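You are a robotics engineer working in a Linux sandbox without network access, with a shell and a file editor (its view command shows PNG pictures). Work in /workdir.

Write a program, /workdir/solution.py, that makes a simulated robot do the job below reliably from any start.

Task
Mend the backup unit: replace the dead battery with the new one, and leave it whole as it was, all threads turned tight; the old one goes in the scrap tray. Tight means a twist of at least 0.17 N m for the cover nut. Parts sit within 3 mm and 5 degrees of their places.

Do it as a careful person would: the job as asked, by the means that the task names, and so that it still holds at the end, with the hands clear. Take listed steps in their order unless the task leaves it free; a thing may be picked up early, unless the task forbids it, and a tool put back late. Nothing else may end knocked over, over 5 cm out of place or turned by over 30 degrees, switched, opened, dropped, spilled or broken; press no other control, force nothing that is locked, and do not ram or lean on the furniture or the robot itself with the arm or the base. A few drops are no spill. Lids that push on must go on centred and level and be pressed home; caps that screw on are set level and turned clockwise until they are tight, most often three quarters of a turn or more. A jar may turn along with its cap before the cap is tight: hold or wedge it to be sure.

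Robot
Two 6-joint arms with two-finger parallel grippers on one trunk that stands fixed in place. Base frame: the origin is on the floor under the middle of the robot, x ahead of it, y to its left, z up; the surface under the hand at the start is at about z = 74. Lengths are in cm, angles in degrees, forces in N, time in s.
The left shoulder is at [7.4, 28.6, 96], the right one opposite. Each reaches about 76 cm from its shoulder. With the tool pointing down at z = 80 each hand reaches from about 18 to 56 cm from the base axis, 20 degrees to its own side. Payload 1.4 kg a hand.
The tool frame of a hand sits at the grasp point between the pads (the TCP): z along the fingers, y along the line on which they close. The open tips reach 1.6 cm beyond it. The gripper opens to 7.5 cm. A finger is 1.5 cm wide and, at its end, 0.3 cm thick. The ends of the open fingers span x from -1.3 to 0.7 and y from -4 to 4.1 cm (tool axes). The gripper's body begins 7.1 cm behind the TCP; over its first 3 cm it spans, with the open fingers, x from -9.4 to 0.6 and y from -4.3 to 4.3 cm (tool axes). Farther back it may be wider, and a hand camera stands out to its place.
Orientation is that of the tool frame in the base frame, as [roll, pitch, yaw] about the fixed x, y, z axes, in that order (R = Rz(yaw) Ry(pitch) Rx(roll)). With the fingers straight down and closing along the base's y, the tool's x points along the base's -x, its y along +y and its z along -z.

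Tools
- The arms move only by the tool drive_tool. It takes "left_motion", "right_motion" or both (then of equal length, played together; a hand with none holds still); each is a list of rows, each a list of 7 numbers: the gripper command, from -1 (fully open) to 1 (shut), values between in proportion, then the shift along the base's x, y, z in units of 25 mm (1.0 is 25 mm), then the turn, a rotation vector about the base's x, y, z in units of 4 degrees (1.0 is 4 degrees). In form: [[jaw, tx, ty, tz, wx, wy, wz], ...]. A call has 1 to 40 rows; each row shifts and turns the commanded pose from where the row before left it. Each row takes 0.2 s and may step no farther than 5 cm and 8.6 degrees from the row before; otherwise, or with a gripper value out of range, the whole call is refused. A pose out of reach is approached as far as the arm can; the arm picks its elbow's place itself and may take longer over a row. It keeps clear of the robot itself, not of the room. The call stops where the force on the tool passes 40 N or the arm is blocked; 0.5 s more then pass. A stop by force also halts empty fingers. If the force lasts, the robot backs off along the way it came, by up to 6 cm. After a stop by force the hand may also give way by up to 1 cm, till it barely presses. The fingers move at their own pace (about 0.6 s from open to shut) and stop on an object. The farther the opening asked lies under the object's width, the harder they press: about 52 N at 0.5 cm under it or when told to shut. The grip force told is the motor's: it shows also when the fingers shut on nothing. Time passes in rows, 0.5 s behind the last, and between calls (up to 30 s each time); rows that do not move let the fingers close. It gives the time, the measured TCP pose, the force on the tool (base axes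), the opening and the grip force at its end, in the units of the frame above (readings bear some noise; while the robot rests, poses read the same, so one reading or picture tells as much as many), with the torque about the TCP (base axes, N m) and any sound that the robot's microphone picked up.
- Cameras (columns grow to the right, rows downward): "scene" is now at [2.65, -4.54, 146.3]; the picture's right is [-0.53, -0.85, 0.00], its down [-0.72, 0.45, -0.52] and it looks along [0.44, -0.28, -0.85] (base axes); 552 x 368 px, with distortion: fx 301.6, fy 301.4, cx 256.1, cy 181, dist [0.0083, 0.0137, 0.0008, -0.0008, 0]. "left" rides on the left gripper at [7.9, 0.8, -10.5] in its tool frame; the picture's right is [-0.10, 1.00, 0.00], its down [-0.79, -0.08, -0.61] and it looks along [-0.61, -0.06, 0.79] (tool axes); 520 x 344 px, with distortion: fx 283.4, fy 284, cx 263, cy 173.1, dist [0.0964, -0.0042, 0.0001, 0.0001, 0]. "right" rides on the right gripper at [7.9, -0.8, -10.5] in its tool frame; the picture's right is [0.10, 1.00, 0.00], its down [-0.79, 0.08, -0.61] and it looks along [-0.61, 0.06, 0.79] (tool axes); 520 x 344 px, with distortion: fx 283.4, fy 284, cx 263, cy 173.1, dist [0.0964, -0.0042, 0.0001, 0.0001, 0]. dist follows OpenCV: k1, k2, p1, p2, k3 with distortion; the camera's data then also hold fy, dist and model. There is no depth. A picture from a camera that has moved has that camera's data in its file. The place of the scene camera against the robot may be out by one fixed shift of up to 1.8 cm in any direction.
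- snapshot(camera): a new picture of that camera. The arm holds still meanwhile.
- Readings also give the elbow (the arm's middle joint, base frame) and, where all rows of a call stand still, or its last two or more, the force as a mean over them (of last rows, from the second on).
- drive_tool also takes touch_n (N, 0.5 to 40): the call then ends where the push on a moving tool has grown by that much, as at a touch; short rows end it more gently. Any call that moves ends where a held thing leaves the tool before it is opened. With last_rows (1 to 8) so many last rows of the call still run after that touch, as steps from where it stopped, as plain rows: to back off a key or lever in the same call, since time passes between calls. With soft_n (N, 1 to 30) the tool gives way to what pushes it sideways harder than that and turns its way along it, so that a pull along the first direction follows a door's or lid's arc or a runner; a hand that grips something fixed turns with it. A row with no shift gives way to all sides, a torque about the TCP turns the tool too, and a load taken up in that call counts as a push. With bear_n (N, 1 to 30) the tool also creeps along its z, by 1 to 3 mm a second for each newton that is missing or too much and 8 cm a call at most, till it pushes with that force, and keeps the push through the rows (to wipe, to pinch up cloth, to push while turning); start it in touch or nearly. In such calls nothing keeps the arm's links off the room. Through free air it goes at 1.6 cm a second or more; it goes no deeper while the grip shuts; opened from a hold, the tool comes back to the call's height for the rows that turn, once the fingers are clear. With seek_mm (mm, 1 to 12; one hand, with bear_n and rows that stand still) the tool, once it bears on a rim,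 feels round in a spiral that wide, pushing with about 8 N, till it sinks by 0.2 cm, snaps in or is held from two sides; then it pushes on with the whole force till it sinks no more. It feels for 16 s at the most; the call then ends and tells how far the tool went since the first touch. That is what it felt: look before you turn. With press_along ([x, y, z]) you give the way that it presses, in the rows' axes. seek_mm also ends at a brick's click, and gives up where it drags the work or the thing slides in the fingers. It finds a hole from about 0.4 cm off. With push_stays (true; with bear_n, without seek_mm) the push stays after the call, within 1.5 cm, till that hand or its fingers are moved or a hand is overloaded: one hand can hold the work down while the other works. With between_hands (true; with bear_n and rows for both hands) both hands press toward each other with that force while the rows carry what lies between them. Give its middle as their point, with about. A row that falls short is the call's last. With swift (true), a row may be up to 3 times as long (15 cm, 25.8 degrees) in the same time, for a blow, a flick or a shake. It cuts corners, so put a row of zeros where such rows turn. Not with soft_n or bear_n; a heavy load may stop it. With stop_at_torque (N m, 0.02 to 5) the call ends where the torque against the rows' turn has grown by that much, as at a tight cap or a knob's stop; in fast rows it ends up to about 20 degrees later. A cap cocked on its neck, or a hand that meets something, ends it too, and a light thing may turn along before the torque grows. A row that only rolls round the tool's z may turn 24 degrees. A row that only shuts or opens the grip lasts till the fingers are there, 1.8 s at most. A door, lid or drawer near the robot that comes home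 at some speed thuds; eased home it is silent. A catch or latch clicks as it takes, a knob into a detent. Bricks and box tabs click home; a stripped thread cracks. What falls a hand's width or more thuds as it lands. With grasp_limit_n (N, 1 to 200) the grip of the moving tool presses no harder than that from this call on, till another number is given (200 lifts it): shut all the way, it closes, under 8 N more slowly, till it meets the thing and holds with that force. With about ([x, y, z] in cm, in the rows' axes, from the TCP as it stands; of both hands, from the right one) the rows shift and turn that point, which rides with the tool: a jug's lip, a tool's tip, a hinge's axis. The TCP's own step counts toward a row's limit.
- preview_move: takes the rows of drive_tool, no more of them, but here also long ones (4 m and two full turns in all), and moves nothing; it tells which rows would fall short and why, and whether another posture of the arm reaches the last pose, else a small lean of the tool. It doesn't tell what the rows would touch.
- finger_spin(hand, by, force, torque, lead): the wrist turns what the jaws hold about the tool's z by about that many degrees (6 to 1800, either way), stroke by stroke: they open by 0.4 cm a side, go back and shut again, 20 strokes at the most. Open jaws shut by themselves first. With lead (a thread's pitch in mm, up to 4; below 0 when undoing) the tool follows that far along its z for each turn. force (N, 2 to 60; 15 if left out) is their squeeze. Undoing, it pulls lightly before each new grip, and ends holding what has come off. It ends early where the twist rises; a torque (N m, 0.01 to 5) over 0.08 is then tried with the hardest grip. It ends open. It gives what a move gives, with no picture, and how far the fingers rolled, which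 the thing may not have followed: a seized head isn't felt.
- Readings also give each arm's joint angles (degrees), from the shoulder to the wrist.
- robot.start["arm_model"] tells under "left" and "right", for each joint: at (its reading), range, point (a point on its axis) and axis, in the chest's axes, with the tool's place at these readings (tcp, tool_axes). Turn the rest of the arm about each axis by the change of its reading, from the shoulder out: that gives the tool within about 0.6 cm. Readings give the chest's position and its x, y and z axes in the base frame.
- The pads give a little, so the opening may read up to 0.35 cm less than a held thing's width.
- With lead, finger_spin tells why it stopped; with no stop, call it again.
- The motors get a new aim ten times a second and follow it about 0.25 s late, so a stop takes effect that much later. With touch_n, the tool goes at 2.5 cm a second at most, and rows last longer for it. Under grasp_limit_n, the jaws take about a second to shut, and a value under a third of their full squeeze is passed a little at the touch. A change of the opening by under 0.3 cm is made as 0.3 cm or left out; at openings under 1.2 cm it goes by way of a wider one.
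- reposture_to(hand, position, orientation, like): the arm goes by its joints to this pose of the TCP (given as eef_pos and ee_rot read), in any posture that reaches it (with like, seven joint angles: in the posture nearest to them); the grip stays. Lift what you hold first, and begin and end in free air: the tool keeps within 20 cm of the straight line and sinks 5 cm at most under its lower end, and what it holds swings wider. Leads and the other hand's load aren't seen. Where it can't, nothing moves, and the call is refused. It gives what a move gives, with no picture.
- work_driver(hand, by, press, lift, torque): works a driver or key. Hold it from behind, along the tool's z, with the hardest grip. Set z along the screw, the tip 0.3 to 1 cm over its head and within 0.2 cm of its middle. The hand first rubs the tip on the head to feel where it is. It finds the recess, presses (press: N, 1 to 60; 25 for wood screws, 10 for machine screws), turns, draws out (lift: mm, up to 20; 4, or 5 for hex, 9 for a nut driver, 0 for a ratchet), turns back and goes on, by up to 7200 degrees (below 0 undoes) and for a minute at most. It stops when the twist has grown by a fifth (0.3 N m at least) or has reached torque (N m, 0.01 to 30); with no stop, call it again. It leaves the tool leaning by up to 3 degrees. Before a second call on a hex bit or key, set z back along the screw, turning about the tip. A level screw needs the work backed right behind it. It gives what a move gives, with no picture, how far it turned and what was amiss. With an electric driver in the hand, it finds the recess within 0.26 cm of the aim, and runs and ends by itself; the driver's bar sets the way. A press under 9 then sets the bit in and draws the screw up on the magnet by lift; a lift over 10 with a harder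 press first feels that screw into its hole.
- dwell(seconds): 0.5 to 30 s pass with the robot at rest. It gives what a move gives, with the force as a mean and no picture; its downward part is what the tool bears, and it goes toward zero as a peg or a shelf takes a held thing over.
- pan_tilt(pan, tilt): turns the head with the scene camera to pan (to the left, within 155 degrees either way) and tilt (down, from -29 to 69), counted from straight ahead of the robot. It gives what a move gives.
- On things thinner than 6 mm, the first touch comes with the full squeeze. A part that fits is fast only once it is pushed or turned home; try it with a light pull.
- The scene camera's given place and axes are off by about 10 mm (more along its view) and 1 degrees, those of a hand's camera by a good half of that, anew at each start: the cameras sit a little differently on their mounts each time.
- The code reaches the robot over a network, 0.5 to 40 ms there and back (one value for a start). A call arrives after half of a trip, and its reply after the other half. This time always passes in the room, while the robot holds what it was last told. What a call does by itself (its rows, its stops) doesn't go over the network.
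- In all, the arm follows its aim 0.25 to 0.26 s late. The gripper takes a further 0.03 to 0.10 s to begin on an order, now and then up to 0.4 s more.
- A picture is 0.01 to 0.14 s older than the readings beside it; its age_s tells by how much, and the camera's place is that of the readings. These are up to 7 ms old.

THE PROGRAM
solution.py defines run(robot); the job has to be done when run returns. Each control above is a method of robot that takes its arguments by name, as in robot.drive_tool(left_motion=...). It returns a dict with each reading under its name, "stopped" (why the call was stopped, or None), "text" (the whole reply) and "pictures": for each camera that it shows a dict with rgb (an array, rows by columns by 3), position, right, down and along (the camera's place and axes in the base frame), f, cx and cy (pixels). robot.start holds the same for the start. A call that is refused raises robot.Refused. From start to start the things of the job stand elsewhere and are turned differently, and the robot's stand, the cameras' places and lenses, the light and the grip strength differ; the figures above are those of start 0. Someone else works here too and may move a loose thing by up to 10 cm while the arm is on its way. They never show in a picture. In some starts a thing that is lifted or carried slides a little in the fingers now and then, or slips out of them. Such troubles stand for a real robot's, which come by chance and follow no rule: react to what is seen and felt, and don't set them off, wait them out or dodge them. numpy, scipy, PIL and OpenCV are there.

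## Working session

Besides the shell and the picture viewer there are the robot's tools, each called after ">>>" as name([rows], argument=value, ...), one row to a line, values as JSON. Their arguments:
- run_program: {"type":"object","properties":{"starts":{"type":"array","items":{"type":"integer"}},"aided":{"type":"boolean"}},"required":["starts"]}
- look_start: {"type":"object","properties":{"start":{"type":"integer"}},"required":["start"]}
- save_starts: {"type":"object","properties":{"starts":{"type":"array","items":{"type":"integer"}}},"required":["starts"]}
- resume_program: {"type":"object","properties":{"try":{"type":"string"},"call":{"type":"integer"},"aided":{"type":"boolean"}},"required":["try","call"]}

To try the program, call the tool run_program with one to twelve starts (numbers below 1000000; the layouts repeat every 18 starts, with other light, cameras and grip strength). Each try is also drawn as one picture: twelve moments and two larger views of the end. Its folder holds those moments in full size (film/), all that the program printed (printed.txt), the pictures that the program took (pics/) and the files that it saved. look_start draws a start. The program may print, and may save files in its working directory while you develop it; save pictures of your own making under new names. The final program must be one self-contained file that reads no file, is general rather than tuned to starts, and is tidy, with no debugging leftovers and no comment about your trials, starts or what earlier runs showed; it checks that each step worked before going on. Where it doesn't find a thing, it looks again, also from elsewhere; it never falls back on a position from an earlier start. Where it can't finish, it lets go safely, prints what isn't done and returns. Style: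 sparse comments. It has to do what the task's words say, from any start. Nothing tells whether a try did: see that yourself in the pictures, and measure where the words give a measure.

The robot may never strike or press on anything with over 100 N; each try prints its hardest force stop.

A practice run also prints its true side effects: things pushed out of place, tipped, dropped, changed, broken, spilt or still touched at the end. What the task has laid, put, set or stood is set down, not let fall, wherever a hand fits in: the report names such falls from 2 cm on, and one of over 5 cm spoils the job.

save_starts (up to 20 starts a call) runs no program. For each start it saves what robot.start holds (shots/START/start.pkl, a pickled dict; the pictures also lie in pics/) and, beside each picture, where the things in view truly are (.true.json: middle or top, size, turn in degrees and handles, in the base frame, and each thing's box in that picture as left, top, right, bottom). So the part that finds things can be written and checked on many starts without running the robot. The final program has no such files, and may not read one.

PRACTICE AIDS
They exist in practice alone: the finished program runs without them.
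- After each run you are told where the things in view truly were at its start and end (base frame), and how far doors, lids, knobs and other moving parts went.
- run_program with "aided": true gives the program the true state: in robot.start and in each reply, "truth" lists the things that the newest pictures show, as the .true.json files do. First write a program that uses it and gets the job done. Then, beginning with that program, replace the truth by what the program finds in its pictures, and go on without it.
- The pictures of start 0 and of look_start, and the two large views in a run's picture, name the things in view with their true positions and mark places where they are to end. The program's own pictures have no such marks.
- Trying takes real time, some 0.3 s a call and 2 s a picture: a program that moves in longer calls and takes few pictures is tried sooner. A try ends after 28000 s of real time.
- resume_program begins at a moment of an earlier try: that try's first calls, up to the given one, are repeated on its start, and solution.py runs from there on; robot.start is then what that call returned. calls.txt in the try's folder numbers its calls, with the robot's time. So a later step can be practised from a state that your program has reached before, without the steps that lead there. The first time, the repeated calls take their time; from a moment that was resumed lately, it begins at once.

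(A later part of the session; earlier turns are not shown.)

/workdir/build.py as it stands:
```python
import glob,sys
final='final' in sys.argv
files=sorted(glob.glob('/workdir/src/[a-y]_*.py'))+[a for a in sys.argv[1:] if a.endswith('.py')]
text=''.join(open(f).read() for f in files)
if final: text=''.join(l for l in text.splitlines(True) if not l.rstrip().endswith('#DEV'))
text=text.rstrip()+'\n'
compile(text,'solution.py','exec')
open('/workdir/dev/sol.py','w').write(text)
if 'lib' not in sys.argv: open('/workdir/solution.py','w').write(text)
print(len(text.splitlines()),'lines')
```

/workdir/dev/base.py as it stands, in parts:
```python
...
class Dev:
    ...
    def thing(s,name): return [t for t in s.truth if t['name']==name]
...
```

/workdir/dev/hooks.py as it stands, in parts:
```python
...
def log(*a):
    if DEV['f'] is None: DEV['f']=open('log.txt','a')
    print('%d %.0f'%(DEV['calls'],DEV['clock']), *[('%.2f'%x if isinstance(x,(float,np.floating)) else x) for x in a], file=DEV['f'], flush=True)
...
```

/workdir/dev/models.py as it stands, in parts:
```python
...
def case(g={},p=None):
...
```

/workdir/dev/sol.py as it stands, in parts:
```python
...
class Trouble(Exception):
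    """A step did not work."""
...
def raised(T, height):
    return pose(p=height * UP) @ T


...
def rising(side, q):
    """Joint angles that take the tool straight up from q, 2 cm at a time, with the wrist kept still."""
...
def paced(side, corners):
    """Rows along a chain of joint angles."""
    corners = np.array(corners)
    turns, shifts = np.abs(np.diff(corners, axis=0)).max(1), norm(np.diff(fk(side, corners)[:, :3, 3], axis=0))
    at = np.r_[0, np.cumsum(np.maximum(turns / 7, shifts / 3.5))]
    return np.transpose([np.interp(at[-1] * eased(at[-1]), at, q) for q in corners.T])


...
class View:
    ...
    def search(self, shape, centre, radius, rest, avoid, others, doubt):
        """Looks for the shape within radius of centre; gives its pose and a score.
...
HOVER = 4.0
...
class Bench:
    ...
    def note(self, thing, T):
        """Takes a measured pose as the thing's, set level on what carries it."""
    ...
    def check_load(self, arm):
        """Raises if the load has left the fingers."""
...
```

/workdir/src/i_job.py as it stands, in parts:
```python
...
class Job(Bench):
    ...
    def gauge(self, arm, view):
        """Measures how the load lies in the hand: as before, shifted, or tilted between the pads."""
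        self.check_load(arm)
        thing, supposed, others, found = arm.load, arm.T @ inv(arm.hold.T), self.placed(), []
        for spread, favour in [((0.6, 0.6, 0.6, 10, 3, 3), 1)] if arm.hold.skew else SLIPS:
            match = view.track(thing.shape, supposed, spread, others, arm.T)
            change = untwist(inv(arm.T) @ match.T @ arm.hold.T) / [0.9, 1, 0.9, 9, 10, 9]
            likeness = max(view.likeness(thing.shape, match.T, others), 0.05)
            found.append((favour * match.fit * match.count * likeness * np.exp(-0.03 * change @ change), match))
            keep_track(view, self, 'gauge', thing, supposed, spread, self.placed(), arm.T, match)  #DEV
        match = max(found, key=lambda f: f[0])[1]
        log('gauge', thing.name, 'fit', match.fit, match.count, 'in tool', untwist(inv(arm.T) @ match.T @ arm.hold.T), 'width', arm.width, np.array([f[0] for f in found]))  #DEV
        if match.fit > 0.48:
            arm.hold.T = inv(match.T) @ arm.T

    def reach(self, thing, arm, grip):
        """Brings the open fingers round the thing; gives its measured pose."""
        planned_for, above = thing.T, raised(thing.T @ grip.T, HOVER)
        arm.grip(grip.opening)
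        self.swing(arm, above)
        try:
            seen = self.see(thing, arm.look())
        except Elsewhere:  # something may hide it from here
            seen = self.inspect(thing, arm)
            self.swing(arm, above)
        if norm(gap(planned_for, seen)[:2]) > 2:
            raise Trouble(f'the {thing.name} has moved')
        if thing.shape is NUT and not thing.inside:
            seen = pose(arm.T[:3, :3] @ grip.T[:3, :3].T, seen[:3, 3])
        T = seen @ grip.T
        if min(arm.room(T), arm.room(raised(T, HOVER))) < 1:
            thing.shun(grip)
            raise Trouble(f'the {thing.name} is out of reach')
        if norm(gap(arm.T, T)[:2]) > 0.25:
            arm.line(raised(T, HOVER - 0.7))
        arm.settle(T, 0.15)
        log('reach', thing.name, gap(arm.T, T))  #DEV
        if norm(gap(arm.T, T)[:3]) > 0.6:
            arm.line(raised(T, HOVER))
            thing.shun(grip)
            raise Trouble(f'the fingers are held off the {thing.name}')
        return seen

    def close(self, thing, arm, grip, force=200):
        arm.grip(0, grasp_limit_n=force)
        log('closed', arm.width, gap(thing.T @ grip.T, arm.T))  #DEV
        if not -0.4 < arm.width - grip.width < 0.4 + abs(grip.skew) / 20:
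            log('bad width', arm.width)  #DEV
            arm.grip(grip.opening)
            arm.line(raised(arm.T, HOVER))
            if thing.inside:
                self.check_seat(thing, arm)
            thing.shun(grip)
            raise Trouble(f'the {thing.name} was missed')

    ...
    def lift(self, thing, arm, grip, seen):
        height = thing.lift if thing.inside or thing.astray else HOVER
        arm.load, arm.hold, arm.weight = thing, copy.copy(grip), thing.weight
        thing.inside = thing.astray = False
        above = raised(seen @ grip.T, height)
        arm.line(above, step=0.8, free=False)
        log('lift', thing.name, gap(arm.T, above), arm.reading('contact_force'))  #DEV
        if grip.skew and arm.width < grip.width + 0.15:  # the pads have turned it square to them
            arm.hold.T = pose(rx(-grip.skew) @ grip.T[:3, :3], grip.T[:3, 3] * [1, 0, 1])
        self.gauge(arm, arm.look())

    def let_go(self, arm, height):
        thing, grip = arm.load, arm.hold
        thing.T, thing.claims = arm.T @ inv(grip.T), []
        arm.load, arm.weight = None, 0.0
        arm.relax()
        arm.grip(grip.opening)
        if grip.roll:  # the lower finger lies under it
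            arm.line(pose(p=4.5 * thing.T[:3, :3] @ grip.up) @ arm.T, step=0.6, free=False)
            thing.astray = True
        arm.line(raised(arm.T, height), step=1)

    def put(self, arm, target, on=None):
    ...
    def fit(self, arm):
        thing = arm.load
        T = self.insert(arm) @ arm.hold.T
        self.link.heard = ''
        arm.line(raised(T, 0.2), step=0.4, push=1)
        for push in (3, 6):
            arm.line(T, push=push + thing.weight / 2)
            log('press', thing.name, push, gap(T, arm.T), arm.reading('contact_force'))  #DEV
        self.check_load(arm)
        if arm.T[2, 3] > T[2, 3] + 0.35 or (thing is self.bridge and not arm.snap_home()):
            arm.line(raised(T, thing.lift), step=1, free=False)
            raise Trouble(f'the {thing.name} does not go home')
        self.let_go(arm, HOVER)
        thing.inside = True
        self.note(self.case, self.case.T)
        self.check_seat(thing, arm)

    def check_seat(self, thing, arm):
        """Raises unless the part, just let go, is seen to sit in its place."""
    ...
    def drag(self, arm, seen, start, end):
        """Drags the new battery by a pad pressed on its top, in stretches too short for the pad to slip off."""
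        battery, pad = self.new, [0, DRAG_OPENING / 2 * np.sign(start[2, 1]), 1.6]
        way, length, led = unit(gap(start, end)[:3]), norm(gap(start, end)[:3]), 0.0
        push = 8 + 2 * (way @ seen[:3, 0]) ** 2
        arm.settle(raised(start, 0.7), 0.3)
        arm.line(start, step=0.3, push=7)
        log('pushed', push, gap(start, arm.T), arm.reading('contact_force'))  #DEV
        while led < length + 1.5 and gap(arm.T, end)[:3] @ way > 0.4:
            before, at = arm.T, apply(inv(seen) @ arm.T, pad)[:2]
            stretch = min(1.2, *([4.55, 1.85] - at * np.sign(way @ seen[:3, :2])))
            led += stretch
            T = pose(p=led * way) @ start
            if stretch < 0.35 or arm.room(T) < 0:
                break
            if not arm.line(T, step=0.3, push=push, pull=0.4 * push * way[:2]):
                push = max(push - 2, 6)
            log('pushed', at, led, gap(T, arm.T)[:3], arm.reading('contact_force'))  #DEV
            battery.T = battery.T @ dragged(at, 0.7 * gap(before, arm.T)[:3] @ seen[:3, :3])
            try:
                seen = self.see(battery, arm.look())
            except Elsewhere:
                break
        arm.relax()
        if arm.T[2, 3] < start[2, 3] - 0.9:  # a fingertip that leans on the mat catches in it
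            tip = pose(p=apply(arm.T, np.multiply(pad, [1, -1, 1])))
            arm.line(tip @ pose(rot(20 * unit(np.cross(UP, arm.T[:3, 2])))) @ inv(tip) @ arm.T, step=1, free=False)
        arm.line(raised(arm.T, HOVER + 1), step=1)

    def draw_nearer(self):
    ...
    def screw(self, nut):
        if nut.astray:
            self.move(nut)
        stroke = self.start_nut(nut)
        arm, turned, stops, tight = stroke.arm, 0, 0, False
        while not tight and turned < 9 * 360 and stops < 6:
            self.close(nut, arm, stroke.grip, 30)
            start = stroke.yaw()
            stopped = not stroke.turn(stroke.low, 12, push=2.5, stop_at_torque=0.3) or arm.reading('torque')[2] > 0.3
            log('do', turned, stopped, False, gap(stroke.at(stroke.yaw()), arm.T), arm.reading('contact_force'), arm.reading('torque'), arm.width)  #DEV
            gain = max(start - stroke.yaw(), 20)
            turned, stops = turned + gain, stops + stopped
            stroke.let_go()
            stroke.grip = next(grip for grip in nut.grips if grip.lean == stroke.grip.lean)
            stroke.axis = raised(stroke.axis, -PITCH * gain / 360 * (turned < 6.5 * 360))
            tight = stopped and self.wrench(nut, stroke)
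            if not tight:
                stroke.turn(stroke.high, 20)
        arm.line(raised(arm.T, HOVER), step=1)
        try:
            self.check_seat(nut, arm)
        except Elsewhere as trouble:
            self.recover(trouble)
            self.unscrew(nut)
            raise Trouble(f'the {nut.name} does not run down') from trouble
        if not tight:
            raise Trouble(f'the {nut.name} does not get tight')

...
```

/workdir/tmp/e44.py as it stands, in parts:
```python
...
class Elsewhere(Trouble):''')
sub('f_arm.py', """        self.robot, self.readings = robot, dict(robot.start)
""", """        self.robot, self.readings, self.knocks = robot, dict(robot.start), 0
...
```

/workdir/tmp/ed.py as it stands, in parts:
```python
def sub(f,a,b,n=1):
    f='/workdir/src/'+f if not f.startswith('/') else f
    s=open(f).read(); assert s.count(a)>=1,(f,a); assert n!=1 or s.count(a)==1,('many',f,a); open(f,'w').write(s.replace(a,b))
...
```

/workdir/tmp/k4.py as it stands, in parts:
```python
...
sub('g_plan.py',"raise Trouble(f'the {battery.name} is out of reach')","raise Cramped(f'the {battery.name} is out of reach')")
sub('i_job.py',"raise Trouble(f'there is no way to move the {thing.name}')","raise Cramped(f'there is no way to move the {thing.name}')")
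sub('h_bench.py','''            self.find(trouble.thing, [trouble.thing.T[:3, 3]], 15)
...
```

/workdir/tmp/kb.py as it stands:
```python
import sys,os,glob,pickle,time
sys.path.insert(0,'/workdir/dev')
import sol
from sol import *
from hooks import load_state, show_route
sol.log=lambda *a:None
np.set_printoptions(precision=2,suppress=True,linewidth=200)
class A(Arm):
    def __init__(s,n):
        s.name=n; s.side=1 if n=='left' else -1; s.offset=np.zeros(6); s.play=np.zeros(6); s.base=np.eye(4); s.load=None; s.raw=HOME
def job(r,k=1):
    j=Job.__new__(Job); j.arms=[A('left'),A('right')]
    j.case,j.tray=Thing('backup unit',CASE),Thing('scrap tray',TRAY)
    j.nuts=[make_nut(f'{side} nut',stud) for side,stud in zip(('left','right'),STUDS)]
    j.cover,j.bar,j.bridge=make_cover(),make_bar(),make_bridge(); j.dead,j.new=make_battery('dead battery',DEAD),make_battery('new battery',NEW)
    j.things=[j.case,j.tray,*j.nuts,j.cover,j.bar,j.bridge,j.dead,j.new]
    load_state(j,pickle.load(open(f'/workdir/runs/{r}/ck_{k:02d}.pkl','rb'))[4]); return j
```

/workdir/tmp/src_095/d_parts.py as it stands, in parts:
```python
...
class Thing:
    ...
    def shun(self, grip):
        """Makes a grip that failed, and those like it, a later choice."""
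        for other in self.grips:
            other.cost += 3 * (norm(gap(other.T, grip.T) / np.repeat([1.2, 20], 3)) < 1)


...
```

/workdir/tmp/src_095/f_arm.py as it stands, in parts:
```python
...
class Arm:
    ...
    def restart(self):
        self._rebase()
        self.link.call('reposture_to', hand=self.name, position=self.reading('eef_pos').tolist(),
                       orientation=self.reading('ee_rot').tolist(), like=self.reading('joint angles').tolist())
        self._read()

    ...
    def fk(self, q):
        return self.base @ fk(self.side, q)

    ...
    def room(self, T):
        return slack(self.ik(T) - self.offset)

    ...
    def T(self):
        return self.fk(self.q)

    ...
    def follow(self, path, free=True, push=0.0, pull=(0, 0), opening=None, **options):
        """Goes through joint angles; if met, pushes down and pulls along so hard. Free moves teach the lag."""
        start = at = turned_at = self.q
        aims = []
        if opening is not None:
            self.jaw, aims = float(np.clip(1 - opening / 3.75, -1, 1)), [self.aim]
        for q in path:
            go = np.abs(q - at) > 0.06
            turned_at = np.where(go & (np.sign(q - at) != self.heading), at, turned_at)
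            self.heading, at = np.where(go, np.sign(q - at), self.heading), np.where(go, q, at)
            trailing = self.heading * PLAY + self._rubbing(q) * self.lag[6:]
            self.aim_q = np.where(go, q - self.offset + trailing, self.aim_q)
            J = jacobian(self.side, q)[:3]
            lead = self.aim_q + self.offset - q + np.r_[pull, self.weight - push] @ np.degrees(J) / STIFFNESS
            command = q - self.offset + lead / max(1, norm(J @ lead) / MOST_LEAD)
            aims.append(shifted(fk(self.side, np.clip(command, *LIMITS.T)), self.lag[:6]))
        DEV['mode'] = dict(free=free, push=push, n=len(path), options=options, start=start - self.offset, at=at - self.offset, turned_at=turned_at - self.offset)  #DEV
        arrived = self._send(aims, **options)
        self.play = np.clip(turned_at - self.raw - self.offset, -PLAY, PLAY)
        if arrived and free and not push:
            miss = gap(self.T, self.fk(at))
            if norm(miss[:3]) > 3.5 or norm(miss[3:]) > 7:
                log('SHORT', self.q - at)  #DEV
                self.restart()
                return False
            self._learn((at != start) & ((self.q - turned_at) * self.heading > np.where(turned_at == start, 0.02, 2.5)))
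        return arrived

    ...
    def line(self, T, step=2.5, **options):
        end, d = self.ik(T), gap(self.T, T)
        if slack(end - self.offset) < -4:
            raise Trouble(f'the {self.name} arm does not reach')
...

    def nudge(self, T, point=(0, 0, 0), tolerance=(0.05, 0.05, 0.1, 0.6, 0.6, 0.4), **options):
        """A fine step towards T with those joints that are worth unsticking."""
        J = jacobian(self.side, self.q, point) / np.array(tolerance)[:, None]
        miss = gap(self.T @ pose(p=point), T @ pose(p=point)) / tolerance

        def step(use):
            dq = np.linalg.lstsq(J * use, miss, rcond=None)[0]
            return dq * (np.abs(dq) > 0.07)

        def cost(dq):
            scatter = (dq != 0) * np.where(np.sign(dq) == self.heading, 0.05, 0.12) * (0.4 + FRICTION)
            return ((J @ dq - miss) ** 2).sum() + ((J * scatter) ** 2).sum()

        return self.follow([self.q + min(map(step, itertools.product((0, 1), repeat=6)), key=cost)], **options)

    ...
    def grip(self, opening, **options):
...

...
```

```bash
cd /workdir && grep -h " lift " runs/0{69,76,88,94}_*/log.txt | python -c "
import sys,re,collections,numpy as np
D=collections.defaultdict(list)
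for l in sys.stdin:
    m=re.search(r' lift (.*?) \[(.*?)\]',l); D[m[1]].append(float(m[2].split()[2]))
for k,v in D.items(): print(k,len(v),np.sort(v)[-5:])"
cd tmp && cat > k7.py <<'E'
from ed import *
sub('f_arm.py','''    def nudge(self, T,''','''    def rise(self, height):
        """Draws the empty hand up; at arm's length it leans as it goes."""
        if self.room(raised(self.T, height)) > -3:
            return self.line(raised(self.T, height), step=1)
        return self.follow(paced(self.side, rising(self.side, self.q)[:round(height / 2) + 1]))

    def nudge(self, T,''')
sub('f_arm.py','''        self.restart()
        log('eased\'''','''        with contextlib.suppress(Trouble):
            self.restart()
        log('eased\'''')
sub('i_job.py','''            arm.grip(grip.opening)
            arm.line(raised(arm.T, HOVER))
''','''            arm.grip(grip.opening)
            arm.rise(HOVER)
''')
sub('i_job.py',"        arm.line(raised(arm.T, height), step=1)\n","        arm.rise(height)\n")
sub('i_job.py',"        arm.line(raised(arm.T, HOVER + 1), step=1)\n","        arm.rise(HOVER + 1)\n")
sub('i_job.py',"                arm.line(raised(arm.T, HOVER))\n","                arm.rise(HOVER)\n")
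sub('i_job.py',"        arm.line(raised(arm.T, HOVER), step=1)\n","        arm.rise(HOVER)\n")
sub('i_job.py','''        self.note(self.case, self.case.T)
        self.check_seat(thing, arm)
''','''        self.note(self.case, self.case.T)
        if thing is not self.bridge:  # its snap has told that it is home
            self.check_seat(thing, arm)
''')
sub('i_job.py','''        height = thing.lift if thing.inside or thing.astray else HOVER
''','''        height, inside = thing.lift if thing.inside or thing.astray else HOVER, thing.inside
''')
sub('i_job.py','''        if grip.skew and arm.width < grip.width + 0.15:''','''        if inside and arm.T[2, 3] < above[2, 3] - 0.6 * height:
            arm.line(seen @ grip.T, step=0.8, free=False)
            self.let_go(arm, HOVER)
            thing.inside, thing.T = True, self.case.T @ thing.seat
            thing.shun(grip)
            raise Trouble(f'the {thing.name} does not come free')
        if grip.skew and arm.width < grip.width + 0.15:''')
E
python k7.py && cd .. && python build.py && grep -n "lift=" src/d_parts.py && cd tmp && python - <<'E'
from kb import *
import json
q=np.array([13,70,24,72,87,-4.]); P=rising(1,q)[:3]; T=fk(1,P); print(P.round(),T[:,:3,3],np.degrees(np.arccos(-T[:,2,2]))); print(fk(1,paced(1,P))[:,:3,3])
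E
```

```text
new battery 92 [1.21 1.22 1.32 2.75 3.7 ]
left nut 92 [0.2  0.23 0.24 0.29 0.3 ]
right nut 92 [0.2  0.24 0.27 0.27 0.41]
cover 92 [0.22 0.22 0.22 0.25 0.28]
clamp bar 95 [0.41 0.42 0.42 0.5  0.84]
contact bridge 92 [0.34 0.35 0.37 0.38 0.58]
dead battery 74 [0.71 0.73 0.83 1.05 2.72]
2199 lines
106:    def __init__(self, name, shape, weight=0.0, seat=(0, 0, 0), grips=(), lift=0.0, entry=0.0, rest=np.eye(4)):
128:    return Thing(name, NUT, 0.1, (*stud, COVER_TOP), grips, lift=4, entry=STUD_TOP - COVER_TOP)
135:    return Thing('cover', COVER, 2.0, (0, 0, 4), grips, lift=7, entry=1.4)
142:    return Thing('clamp bar', BAR, 0.3, (0, -3.1, 6), grips, lift=5.2, entry=STUD_TOP - 6)
148:    return Thing('contact bridge', BRIDGE, 0.3, (0, 2.6, 4.2), grips, lift=4, entry=0.8,
158:    return Thing(name, shape, 5.5, (0, -2.2, 0.8), grips, lift=6, entry=2.1)
[[13. 70. 24. 72. 87. -4.]
 [13. 67. 26. 72. 87. -4.]
 [13. 64. 27. 72. 87. -4.]] [[57.73 17.48 84.93]
 [57.71 17.48 86.91]
 [57.69 17.49 88.9 ]] [14.31 15.73 17.31]
[[57.73 17.48 85.6 ]
 [57.71 17.48 86.92]
 [57.71 17.48 88.24]
 [57.69 17.49 88.9 ]]
```

```bash
cd /workdir/tmp && python - <<'E'
from ed import *
sub('i_job.py','''        if inside and arm.T[2, 3] < above[2, 3] - 0.6 * height:
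''','''        self.check_load(arm)
        if inside and arm.T[2, 3] < above[2, 3] - 0.6 * height:
''')
E
cd .. && python build.py && sed -n '/    def lift/,/    def put/p' src/i_job.py
```

```text
2200 lines
    def lift(self, thing, arm, grip, seen):
        height, inside = thing.lift if thing.inside or thing.astray else HOVER, thing.inside
        arm.load, arm.hold, arm.weight = thing, copy.copy(grip), thing.weight
        thing.inside = thing.astray = False
        above = raised(seen @ grip.T, height)
        arm.line(above, step=0.8, free=False)
        log('lift', thing.name, gap(arm.T, above), arm.reading('contact_force'))  #DEV
        self.check_load(arm)
        if inside and arm.T[2, 3] < above[2, 3] - 0.6 * height:
            arm.line(seen @ grip.T, step=0.8, free=False)
            self.let_go(arm, HOVER)
            thing.inside, thing.T = True, self.case.T @ thing.seat
            thing.shun(grip)
            raise Trouble(f'the {thing.name} does not come free')
        if grip.skew and arm.width < grip.width + 0.15:  # the pads have turned it square to them
            arm.hold.T = pose(rx(-grip.skew) @ grip.T[:3, :3], grip.T[:3, 3] * [1, 0, 1])
        self.gauge(arm, arm.look())

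    def let_go(self, arm, height):
        thing, grip = arm.load, arm.hold
        thing.T, thing.claims = arm.T @ inv(grip.T), []
        arm.load, arm.weight = None, 0.0
        arm.relax()
        arm.grip(grip.opening)
        if grip.roll:  # the lower finger lies under it
            arm.line(pose(p=4.5 * thing.T[:3, :3] @ grip.up) @ arm.T, step=0.6, free=False)
            thing.astray = True
        arm.rise(height)

    def put(self, arm, target, on=None):
```

>>> run_program(starts=[788,745], aided=true)

```text
start 788: the program ran to its end; ended at 1159 s after 702 calls; force stops 0; side effects: none; picture: runs/098_start788/film.png
truly, at the start (base frame, cm): backup unit case middle [55.3, 17.8, 78.9], turned -112.0 degrees; new battery middle [73.0, -1.5, 76.8], turned -92.0 degrees; backup unit cover middle [55.3, 17.8, 81.5], turned -112.0 degrees; cover nut middle [55.1, 25.6, 83.6], turned -112.0 degrees; cover nut middle [49.7, 12.3, 83.6], turned -112.0 degrees; scrap tray top [63.1, -17.1, 74.4], turned -88.0 degrees
truly, at the end (base frame, cm): backup unit case middle [55.1, 17.8, 78.9], turned -111.0 degrees; backup unit cover middle [55.1, 17.8, 81.5], turned -111.0 degrees; cover nut middle [54.9, 25.6, 83.6], turned 164.0 degrees; cover nut middle [49.6, 12.2, 83.6], turned 167.0 degrees; dead battery middle [61.1, -16.4, 77.2], turned 152.0 degrees; scrap tray top [63.1, -17.1, 74.4], turned -88.0 degrees
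The battery is replaced and the unit is closed.

start 745: the program ran to its end; ended at 1134 s after 621 calls; force stops 0; side effects: none; picture: runs/098_start745/film.png
truly, at the start (base frame, cm): backup unit case middle [49.1, 10.2, 78.9], turned -73.0 degrees; new battery middle [73.8, 11.2, 76.8], turned -47.0 degrees; backup unit cover middle [49.1, 10.2, 81.5], turned -73.0 degrees; cover nut middle [44.0, 16.1, 83.6], turned -73.0 degrees; cover nut middle [48.3, 2.4, 83.6], turned -73.0 degrees; scrap tray top [70.2, -6.9, 74.4], turned -34.0 degrees
truly, at the end (base frame, cm): backup unit case middle [48.9, 10.2, 78.9], turned -74.0 degrees; backup unit cover middle [48.8, 10.3, 81.5], turned -74.0 degrees; cover nut middle [43.9, 16.3, 83.6], turned -6.0 degrees; cover nut middle [47.9, 2.4, 83.6], turned -174.0 degrees; dead battery middle [68.6, -8.2, 77.2], turned -153.0 degrees; scrap tray top [70.2, -6.9, 74.4], turned -34.0 degrees; screen cloth middle [16.2, 59.0, 74.3], its own corners [[17.2, 44.7, 74.3], [30.3, 59.4, 74.3], [15.5, 72.7, 74.3], [2.4, 57.9, 74.3]], 100% lying open; screwdriver middle [36.4, 74.2, 75.1], turned -135.0 degrees; charger box middle [3.5, -79.2, 75.8], turned -131.0 degrees
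The battery is replaced and the unit is closed.
```

```bash
cd /workdir; sed -n '/STEP 9/,/STEP 10/p' runs/098_start788/log.txt | cut -c1-140; python tmp/near.py 098; python build.py final && cp solution.py tmp/final_099.py && awk 'length>120' solution.py | wc -l; grep -c "DEV\|hooks" solution.py
```

```text
404 649 === STEP 9 fit the contact bridge cpu 49
404 649 route contact bridge l x0.0 yaw90 lean16/0 ->(58,17,-111) c3.8
406 655 travel left 6 1 [ -6.  57.  70.   7.  75. -14.] miss [ 0.01  0.01  0.49 -0.52 -0.03  0.1 ]
407 655 snap 68 left
407 655 see contact bridge 0.40 fit 0.75 136 like 0.80 [ 0.1  -0.01  0.18 -0.08  0.07  0.23] err [0.27 0.36 0.08 0.11]
410 658 reach contact bridge [ 0.01  0.01  0.12  0.28 -0.32  0.04]
411 660 closed 3.51 [-0.06 -0.02  0.13 -0.28  0.83 -0.32]
412 662 lift contact bridge [-0.27 -0.11 -0.34 -0.09  0.33 -0.05] [ 8.5  1.1 -3.4]
413 662 snap 69 left
413 662 gauge contact bridge fit 0.76 157 in tool [-0.07 -0.   -0.07 -0.14  0.27  0.45] width 3.51 [97.79 85.37 84.9 ]
414 666 travel left 2 2 [13. 64. 34. 65. 88. -7.] miss [-0.02 -0.85  1.36 -0.44 -0.13 -0.13]
415 666 snap 70 left
415 666 gauge contact bridge fit 0.86 156 in tool [ 0.03 -0.   -0.11 -0.03 -1.26  0.  ] width 3.51 [108.88  94.46  96.43]
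415 666 see backup unit 0.40 fit 0.76 544 like 0.75 [ 0.19 -0.02  0.13 -0.07 -0.39 -0.03] err [0.17 0.24 0.18 0.47]
417 668 snap 71 left
417 668 gauge contact bridge fit 0.90 156 in tool [ 0.01 -0.   -0.02  0.07 -0.18  0.02] width 3.51 [114.14 100.1  101.55]
417 668 see backup unit 0.40 fit 0.75 471 like 0.73 [-0.07 -0.01  0.08  0.02 -0.06  0.02] err [0.08 0.23 0.13 0.49]
418 670 nudged [ 0.03  0.06  1.33  0.12  0.02 -0.01]
419 671 nudged [ 0.02  0.03  1.33  0.12  0.04 -0.04]
419 671 above contact bridge 0 (0, 0) [ 0.02  0.03  1.33  0.12  0.04 -0.04]
420 672 landed [ 0.14 -0.05  0.56 -0.09 -0.26 -0.08] [14.3 -2.3  0. ]
421 676 rubbed [ 0.42 -0.23  0.8  -0.35 -0.57 -0.24] [12.  -2.2  2. ]
423 678 nudged [ 0.09  0.02  1.66  0.03 -0.26  0.07]
424 679 nudged [ 0.05 -0.04  1.64 -0.18 -0.34 -0.17]
425 680 nudged [-0.1  -0.01  0.89 -0.11 -0.05 -0.17]
426 680 nudged [-0.15  0.    1.18 -0.09  0.04 -0.17]
426 680 above contact bridge 1 (0, 0) [-0.15  0.    1.18 -0.09  0.04 -0.17]
427 682 landed [-0.01  0.02  0.15  0.07  0.18 -0.04] [-4.8  1.1  2.6]
429 684 press contact bridge 3 [0.03 0.   0.09 0.03 0.06 0.01] [ 4.1 -1.8  2.7]
430 685 press contact bridge 6 [ 0.07 -0.01  0.14  0.03  0.08  0.01] [-5.8  1.2  2.8]
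431 688 bear 18 [57.8  17.08 81.57] [ 6.4 -1.6 14.9] [-0.03  0.12 -0.05]
432 691 HEARD snap
432 691 bear 24 [57.76 17.04 81.36] [ 1.9 -0.3 20.6] [-0.01  0.3  -0.07]
433 692 eased [57.72 16.87 81.72] [12.1 -3.4  3.4] [-0.01 -0.02 -0.08]
436 695 === STEP 10 fit the clamp bar cpu 52
098_start745
    299 564 put dead battery 0.20 [-0.01 -0.    0.05 -0.27 -0.11 -0.02] [-17.6  -6.6   1.8]
098_start788
    390 634 gauge new battery fit 0.48 91 in tool [-0.03 -0.02  0.08 -0.03 -0.92 -0.36] width 4.29 [35.27 29.5  28.11]
    392 636 gauge new battery fit 0.32 89 in tool [ 0.01 -0.   -0.03 -0.2   0.04  0.43] width 4.29 [15.38 13.61 13.59]
2142 lines
0
0
```

>>> run_program(starts=[811,812,813,814,816,817,818,820,823,824,825,827])

```text
start 811: the program ran to its end; ended at 1009 s after 525 calls; force stops 0; side effects: none; picture: runs/099_start811/film.png
truly, at the start (base frame, cm): backup unit case middle [49.9, 37.2, 78.9], turned -91.0 degrees; new battery middle [58.3, 1.0, 76.8], turned -102.0 degrees; backup unit cover middle [49.9, 37.2, 81.5], turned -91.0 degrees; cover nut middle [47.0, 44.4, 83.6], turned -91.0 degrees; cover nut middle [46.7, 30.0, 83.6], turned -91.0 degrees; scrap tray top [50.8, -18.9, 74.4], turned -72.0 degrees; scrap tray middle [50.8, -18.9, 75.7], turned -72.0 degrees
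truly, at the end (base frame, cm): backup unit case middle [49.9, 37.2, 78.9], turned -91.0 degrees; backup unit cover middle [49.8, 37.1, 81.5], turned -91.0 degrees; cover nut middle [47.0, 44.4, 83.6], turned -134.0 degrees; cover nut middle [46.7, 30.0, 83.6], turned -43.0 degrees; dead battery middle [46.1, -20.3, 77.2], turned 118.0 degrees; scrap tray top [50.8, -18.9, 74.4], turned -72.0 degrees; folded orange t-shirt middle [50.7, -47.7, 76.9], turned -89.0 degrees; folded orange t-shirt middle [52.5, -48.4, 74.9], turned -91.0 degrees
The battery is replaced and the unit is closed.

start 812: the program ran to its end; ended at 1021 s after 554 calls; force stops 0; side effects: none; picture: runs/099_start812/film.png
truly, at the start (base frame, cm): backup unit case middle [50.8, 20.7, 78.9], turned -62.0 degrees; new battery middle [56.7, 1.4, 76.8], turned -100.0 degrees; backup unit cover middle [50.8, 20.7, 81.5], turned -62.0 degrees; cover nut middle [44.6, 25.6, 83.6], turned -62.0 degrees; cover nut middle [51.5, 12.9, 83.6], turned -62.0 degrees; scrap tray top [41.3, -10.6, 74.4], turned -83.0 degrees; scrap tray middle [41.3, -10.6, 75.7], turned -83.0 degrees
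truly, at the end (base frame, cm): backup unit case middle [50.8, 20.8, 78.9], turned -62.0 degrees; backup unit cover middle [50.8, 20.9, 81.5], turned -62.0 degrees; cover nut middle [44.7, 25.7, 83.6], turned -51.0 degrees; cover nut middle [51.4, 13.0, 83.6], turned -122.0 degrees; dead battery middle [40.7, -9.6, 77.2], turned 7.0 degrees; folded orange t-shirt middle [50.7, -42.7, 76.9], turned -89.0 degrees; folded orange t-shirt middle [52.5, -43.4, 74.9], turned -91.0 degrees
The battery is replaced and the unit is closed.

start 813: the program ran to its end; ended at 1133 s after 633 calls; force stops 0; side effects: none; picture: runs/099_start813/film.png
truly, at the start (base frame, cm): backup unit case middle [52.1, 17.9, 78.9], turned -73.0 degrees; new battery middle [70.9, -13.6, 76.8], turned -85.0 degrees; backup unit cover middle [52.1, 17.9, 81.5], turned -73.0 degrees; cover nut middle [47.0, 23.8, 83.6], turned -73.0 degrees; cover nut middle [51.3, 10.1, 83.6], turned -73.0 degrees; scrap tray middle [50.9, -23.6, 75.7], turned -93.0 degrees
truly, at the end (base frame, cm): backup unit case middle [52.1, 17.9, 78.9], turned -73.0 degrees; backup unit cover middle [52.0, 17.9, 81.5], turned -73.0 degrees; cover nut middle [47.0, 23.8, 83.6], turned -22.0 degrees; cover nut middle [51.3, 10.1, 83.6], turned 143.0 degrees; dead battery middle [50.2, -24.0, 77.2], turned -33.0 degrees; scrap tray top [50.9, -23.6, 74.4], turned -93.0 degrees
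The battery is replaced and the unit is closed.

start 814: the program ran to its end; ended at 978 s after 529 calls; force stops 0; side effects: none; picture: runs/099_start814/film.png
truly, at the start (base frame, cm): backup unit case middle [41.5, 34.4, 78.9], turned -62.0 degrees; new battery middle [56.4, 0.7, 76.8], turned -168.0 degrees; backup unit cover middle [41.5, 34.4, 81.5], turned -62.0 degrees; cover nut middle [35.4, 39.4, 83.6], turned -62.0 degrees; cover nut middle [42.0, 26.6, 83.6], turned -62.0 degrees; scrap tray top [40.5, -16.5, 74.4], turned -88.0 degrees; scrap tray middle [40.5, -16.5, 75.7], turned -88.0 degrees; folded orange t-shirt middle [50.7, -47.7, 76.9], turned -89.0 degrees; folded orange t-shirt middle [52.5, -48.4, 74.9], turned -91.0 degrees
truly, at the end (base frame, cm): backup unit case middle [41.4, 34.4, 78.9], turned -62.0 degrees; backup unit cover middle [41.4, 34.3, 81.5], turned -63.0 degrees; cover nut middle [35.4, 39.4, 83.6], turned -12.0 degrees; cover nut middle [42.0, 26.6, 83.6], turned -14.0 degrees; dead battery middle [36.5, -16.6, 77.2], turned -88.0 degrees; folded orange t-shirt middle [50.7, -47.7, 76.9], turned -89.0 degrees; folded orange t-shirt middle [52.5, -48.4, 74.9], turned -91.0 degrees
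The battery is replaced and the unit is closed.

start 816: the program ran to its end; ended at 1168 s after 640 calls; force stops 0; side effects: none; picture: runs/099_start816/film.png
truly, at the start (base frame, cm): backup unit case middle [55.4, 23.2, 78.9], turned -117.0 degrees; new battery middle [71.9, -11.1, 76.8], turned -25.0 degrees; backup unit cover middle [55.4, 23.2, 81.5], turned -117.0 degrees; cover nut middle [55.9, 31.0, 83.6], turned -117.0 degrees; cover nut middle [49.4, 18.2, 83.6], turned -117.0 degrees; scrap tray top [52.9, -24.1, 74.4], turned -107.0 degrees; scrap tray middle [52.9, -24.1, 75.7], turned -107.0 degrees
truly, at the end (base frame, cm): backup unit case middle [55.3, 23.2, 78.9], turned -117.0 degrees; backup unit cover middle [55.3, 23.2, 81.5], turned -117.0 degrees; cover nut middle [55.8, 31.0, 83.6], turned -141.0 degrees; cover nut middle [49.3, 18.1, 83.6], turned 131.0 degrees; dead battery middle [52.3, -24.4, 77.2], turned 164.0 degrees
The battery is replaced and the unit is closed.

start 817: the program ran to its end; ended at 1140 s after 624 calls; force stops 0; side effects: none; picture: runs/099_start817/film.png
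truly, at the start (base frame, cm): backup unit case middle [49.1, 10.2, 78.9], turned -73.0 degrees; new battery middle [73.8, 11.2, 76.8], turned -47.0 degrees; backup unit cover middle [49.1, 10.2, 81.5], turned -73.0 degrees; cover nut middle [44.0, 16.1, 83.6], turned -73.0 degrees; cover nut middle [48.3, 2.4, 83.6], turned -73.0 degrees; scrap tray top [70.2, -6.9, 74.4], turned -34.0 degrees
truly, at the end (base frame, cm): backup unit case middle [49.0, 10.2, 78.9], turned -74.0 degrees; backup unit cover middle [48.8, 10.3, 81.5], turned -74.0 degrees; cover nut middle [43.9, 16.2, 83.6], turned -16.0 degrees; cover nut middle [48.0, 2.4, 83.6], turned -127.0 degrees; dead battery middle [68.7, -8.2, 77.2], turned -154.0 degrees; scrap tray top [70.2, -6.9, 74.4], turned -34.0 degrees; screen cloth middle [16.2, 59.0, 74.3], its own corners [[17.2, 44.7, 74.3], [30.3, 59.4, 74.3], [15.5, 72.7, 74.3], [2.4, 57.9, 74.3]], 100% lying open; screwdriver middle [36.4, 74.2, 75.1], turned -135.0 degrees; charger box middle [3.5, -79.2, 75.8], turned -131.0 degrees
The battery is replaced and the unit is closed.

start 818: the program ran to its end; ended at 1147 s after 652 calls; force stops 0; side effects: none; picture: runs/099_start818/film.png
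truly, at the start (base frame, cm): backup unit case middle [53.0, 13.8, 78.9], turned -66.0 degrees; new battery middle [59.2, -5.5, 76.8], turned -91.0 degrees; backup unit cover middle [53.0, 13.8, 81.5], turned -66.0 degrees; cover nut middle [47.3, 19.1, 83.6], turned -66.0 degrees; cover nut middle [53.1, 5.9, 83.6], turned -66.0 degrees; scrap tray middle [44.8, -17.2, 75.7], turned -86.0 degrees
truly, at the end (base frame, cm): backup unit case middle [52.9, 13.7, 78.9], turned -67.0 degrees; backup unit cover middle [52.7, 13.8, 81.5], turned -67.0 degrees; cover nut middle [47.2, 19.2, 83.6], turned -11.0 degrees; cover nut middle [52.8, 5.9, 83.6], turned -161.0 degrees; dead battery middle [45.7, -17.1, 77.2], turned -26.0 degrees; scrap tray top [44.8, -17.3, 74.4], turned -86.0 degrees; folded orange t-shirt middle [50.7, -47.7, 76.9], turned -89.0 degrees; folded orange t-shirt middle [52.5, -48.4, 74.9], turned -91.0 degrees
The battery is replaced and the unit is closed.

start 820: the program ran to its end; ended at 1204 s after 642 calls; force stops 0; side effects: none; picture: runs/099_start820/film.png
truly, at the start (base frame, cm): backup unit case middle [53.8, 20.4, 78.9], turned -148.0 degrees; new battery middle [59.6, 0.3, 76.8], turned -72.0 degrees; backup unit cover middle [53.8, 20.4, 81.5], turned -148.0 degrees; cover nut middle [58.3, 26.8, 83.6], turned -148.0 degrees; cover nut middle [46.1, 19.2, 83.6], turned -148.0 degrees; scrap tray top [42.3, -15.9, 74.4], turned -84.0 degrees; scrap tray middle [42.3, -15.9, 75.7], turned -84.0 degrees
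truly, at the end (base frame, cm): backup unit case middle [53.8, 20.4, 78.9], turned -148.0 degrees; backup unit cover middle [53.7, 20.5, 81.5], turned -148.0 degrees; cover nut middle [58.2, 26.9, 83.6], turned -154.0 degrees; cover nut middle [46.0, 19.2, 83.6], turned 51.0 degrees; dead battery middle [38.1, -16.2, 77.2], turned 97.0 degrees; folded orange t-shirt middle [50.7, -42.7, 76.9], turned -89.0 degrees; folded orange t-shirt middle [52.5, -43.4, 74.9], turned -91.0 degrees
The battery is replaced and the unit is closed.

start 823: the program ran to its end; ended at 1183 s after 648 calls; force stops 0; side effects: none; picture: runs/099_start823/film.png
truly, at the start (base frame, cm): backup unit case middle [50.9, 18.8, 78.9], turned -74.0 degrees; new battery middle [68.5, 0.2, 76.8], turned -119.0 degrees; backup unit cover middle [50.9, 18.8, 81.5], turned -74.0 degrees; cover nut middle [45.9, 24.8, 83.6], turned -74.0 degrees; cover nut middle [49.9, 11.0, 83.6], turned -74.0 degrees; scrap tray top [60.0, -21.7, 74.4], turned -92.0 degrees; scrap tray middle [60.0, -21.7, 75.7], turned -92.0 degrees
truly, at the end (base frame, cm): backup unit case middle [50.8, 18.8, 78.9], turned -74.0 degrees; backup unit cover middle [50.7, 18.9, 81.5], turned -74.0 degrees; cover nut middle [45.9, 24.8, 83.6], turned -23.0 degrees; cover nut middle [49.8, 11.0, 83.6], turned 133.0 degrees; dead battery middle [59.6, -21.5, 77.2], turned -2.0 degrees; scrap tray top [60.0, -21.7, 74.4], turned -92.0 degrees
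The battery is replaced and the unit is closed.

start 824: the program ran to its end; ended at 1196 s after 698 calls; force stops 0; side effects: none; picture: runs/099_start824/film.png
truly, at the start (base frame, cm): backup unit case middle [55.3, 17.8, 78.9], turned -112.0 degrees; new battery middle [73.0, -1.5, 76.8], turned -92.0 degrees; backup unit cover middle [55.3, 17.8, 81.5], turned -112.0 degrees; cover nut middle [55.1, 25.6, 83.6], turned -112.0 degrees; cover nut middle [49.7, 12.3, 83.6], turned -112.0 degrees; scrap tray top [63.1, -17.1, 74.4], turned -88.0 degrees
truly, at the end (base frame, cm): backup unit case middle [55.2, 17.8, 78.9], turned -112.0 degrees; backup unit cover middle [55.2, 17.8, 81.5], turned -112.0 degrees; cover nut middle [55.0, 25.6, 83.6], turned 127.0 degrees; cover nut middle [49.7, 12.2, 83.6], turned -143.0 degrees; dead battery middle [61.0, -16.4, 77.2], turned 152.0 degrees; scrap tray top [63.1, -17.1, 74.4], turned -88.0 degrees
The battery is replaced and the unit is closed.

start 825: the program ran to its end; ended at 1016 s after 539 calls; force stops 0; side effects: none; picture: runs/099_start825/film.png
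truly, at the start (base frame, cm): backup unit case middle [46.5, 18.6, 78.9], turned -97.0 degrees; new battery middle [69.4, 9.7, 76.8], turned -44.0 degrees; backup unit cover middle [46.5, 18.6, 81.5], turned -97.0 degrees; cover nut middle [44.3, 26.1, 83.6], turned -97.0 degrees; cover nut middle [42.5, 11.8, 83.6], turned -97.0 degrees; scrap tray top [66.8, -13.0, 74.4], turned -50.0 degrees; backup unit leaflet middle [72.6, 36.3, 87.3], turned -42.0 degrees
truly, at the end (base frame, cm): backup unit case middle [46.5, 18.6, 78.9], turned -97.0 degrees; backup unit cover middle [46.4, 18.5, 81.5], turned -97.0 degrees; cover nut middle [44.3, 26.1, 83.6], turned -41.0 degrees; cover nut middle [42.5, 11.8, 83.6], turned -144.0 degrees; dead battery middle [66.7, -13.3, 77.2], turned -140.0 degrees; scrap tray top [66.8, -13.0, 74.4], turned -50.0 degrees; screen cloth middle [9.2, 59.0, 74.3], its own corners [[10.1, 44.7, 74.3], [23.2, 59.4, 74.3], [8.4, 72.7, 74.3], [-4.7, 57.9, 74.3]], 100% lying open
The battery is replaced and the unit is closed.

start 827: the program ran to its end; ended at 1099 s after 600 calls; force stops 0; side effects: none; picture: runs/099_start827/film.png
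truly, at the start (base frame, cm): backup unit case middle [52.5, 19.7, 78.9], turned -72.0 degrees; new battery middle [71.9, -8.2, 76.8], turned 147.0 degrees; backup unit cover middle [52.5, 19.7, 81.5], turned -72.0 degrees; cover nut middle [47.3, 25.6, 83.6], turned -72.0 degrees; cover nut middle [51.7, 11.9, 83.6], turned -72.0 degrees; scrap tray top [53.6, -26.1, 74.4], turned -88.0 degrees; scrap tray middle [53.6, -26.1, 75.7], turned -88.0 degrees
truly, at the end (base frame, cm): backup unit case middle [52.4, 19.7, 78.9], turned -72.0 degrees; backup unit cover middle [52.3, 19.7, 81.5], turned -72.0 degrees; cover nut middle [47.3, 25.7, 83.6], turned -81.0 degrees; cover nut middle [51.6, 11.9, 83.6], turned -73.0 degrees; dead battery middle [52.9, -26.1, 77.2], turned 2.0 degrees
The battery is replaced and the unit is closed.
```

```bash
cd /workdir && cat tmp/inside.py && rm -f tmp/a.png && python tmp/inside.py 099; cmp solution.py tmp/final_099.py && echo same; for d in runs/099_*; do echo -n "$(grep -c reposture $d/calls.txt) "; done
```

```text
import sys,glob,cv2,numpy as np
tiles=[]
for d in sorted(glob.glob(f'/workdir/runs/{sys.argv[1]}_*')):
    fs=[f for f in sorted(glob.glob(d+'/pics/*.png'),key=lambda f:int(f.split('/')[-1].split('_')[0])) if 'scene' not in f]
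    pick=None
    for f in fs[::-1]:
        im=cv2.imread(f); h=cv2.cvtColor(im,cv2.COLOR_BGR2HSV)[:230,130:390].astype(int)
        orange=((h[...,0]>9)&(h[...,0]<20)&(h[...,1]>150)&(h[...,2]>110)).sum()
        red=(((h[...,0]<6)|(h[...,0]>174))&(h[...,1]>140)&(h[...,2]>70)).sum()
        if orange>2500 and red>600: pick=f; break
    im=cv2.resize(cv2.imread(pick),(416,275)); cv2.putText(im,d[-3:]+' '+pick.split('/')[-1],(4,16),0,.55,(0,255,255),2); tiles.append(im)
while len(tiles)%3: tiles.append(0*tiles[0])
cv2.imwrite('/workdir/tmp/a.png',np.vstack([np.hstack(tiles[i:i+3]) for i in range(0,len(tiles),3)]))
same
3 3 3 3 3 3 3 3 3 3 4 3 
```

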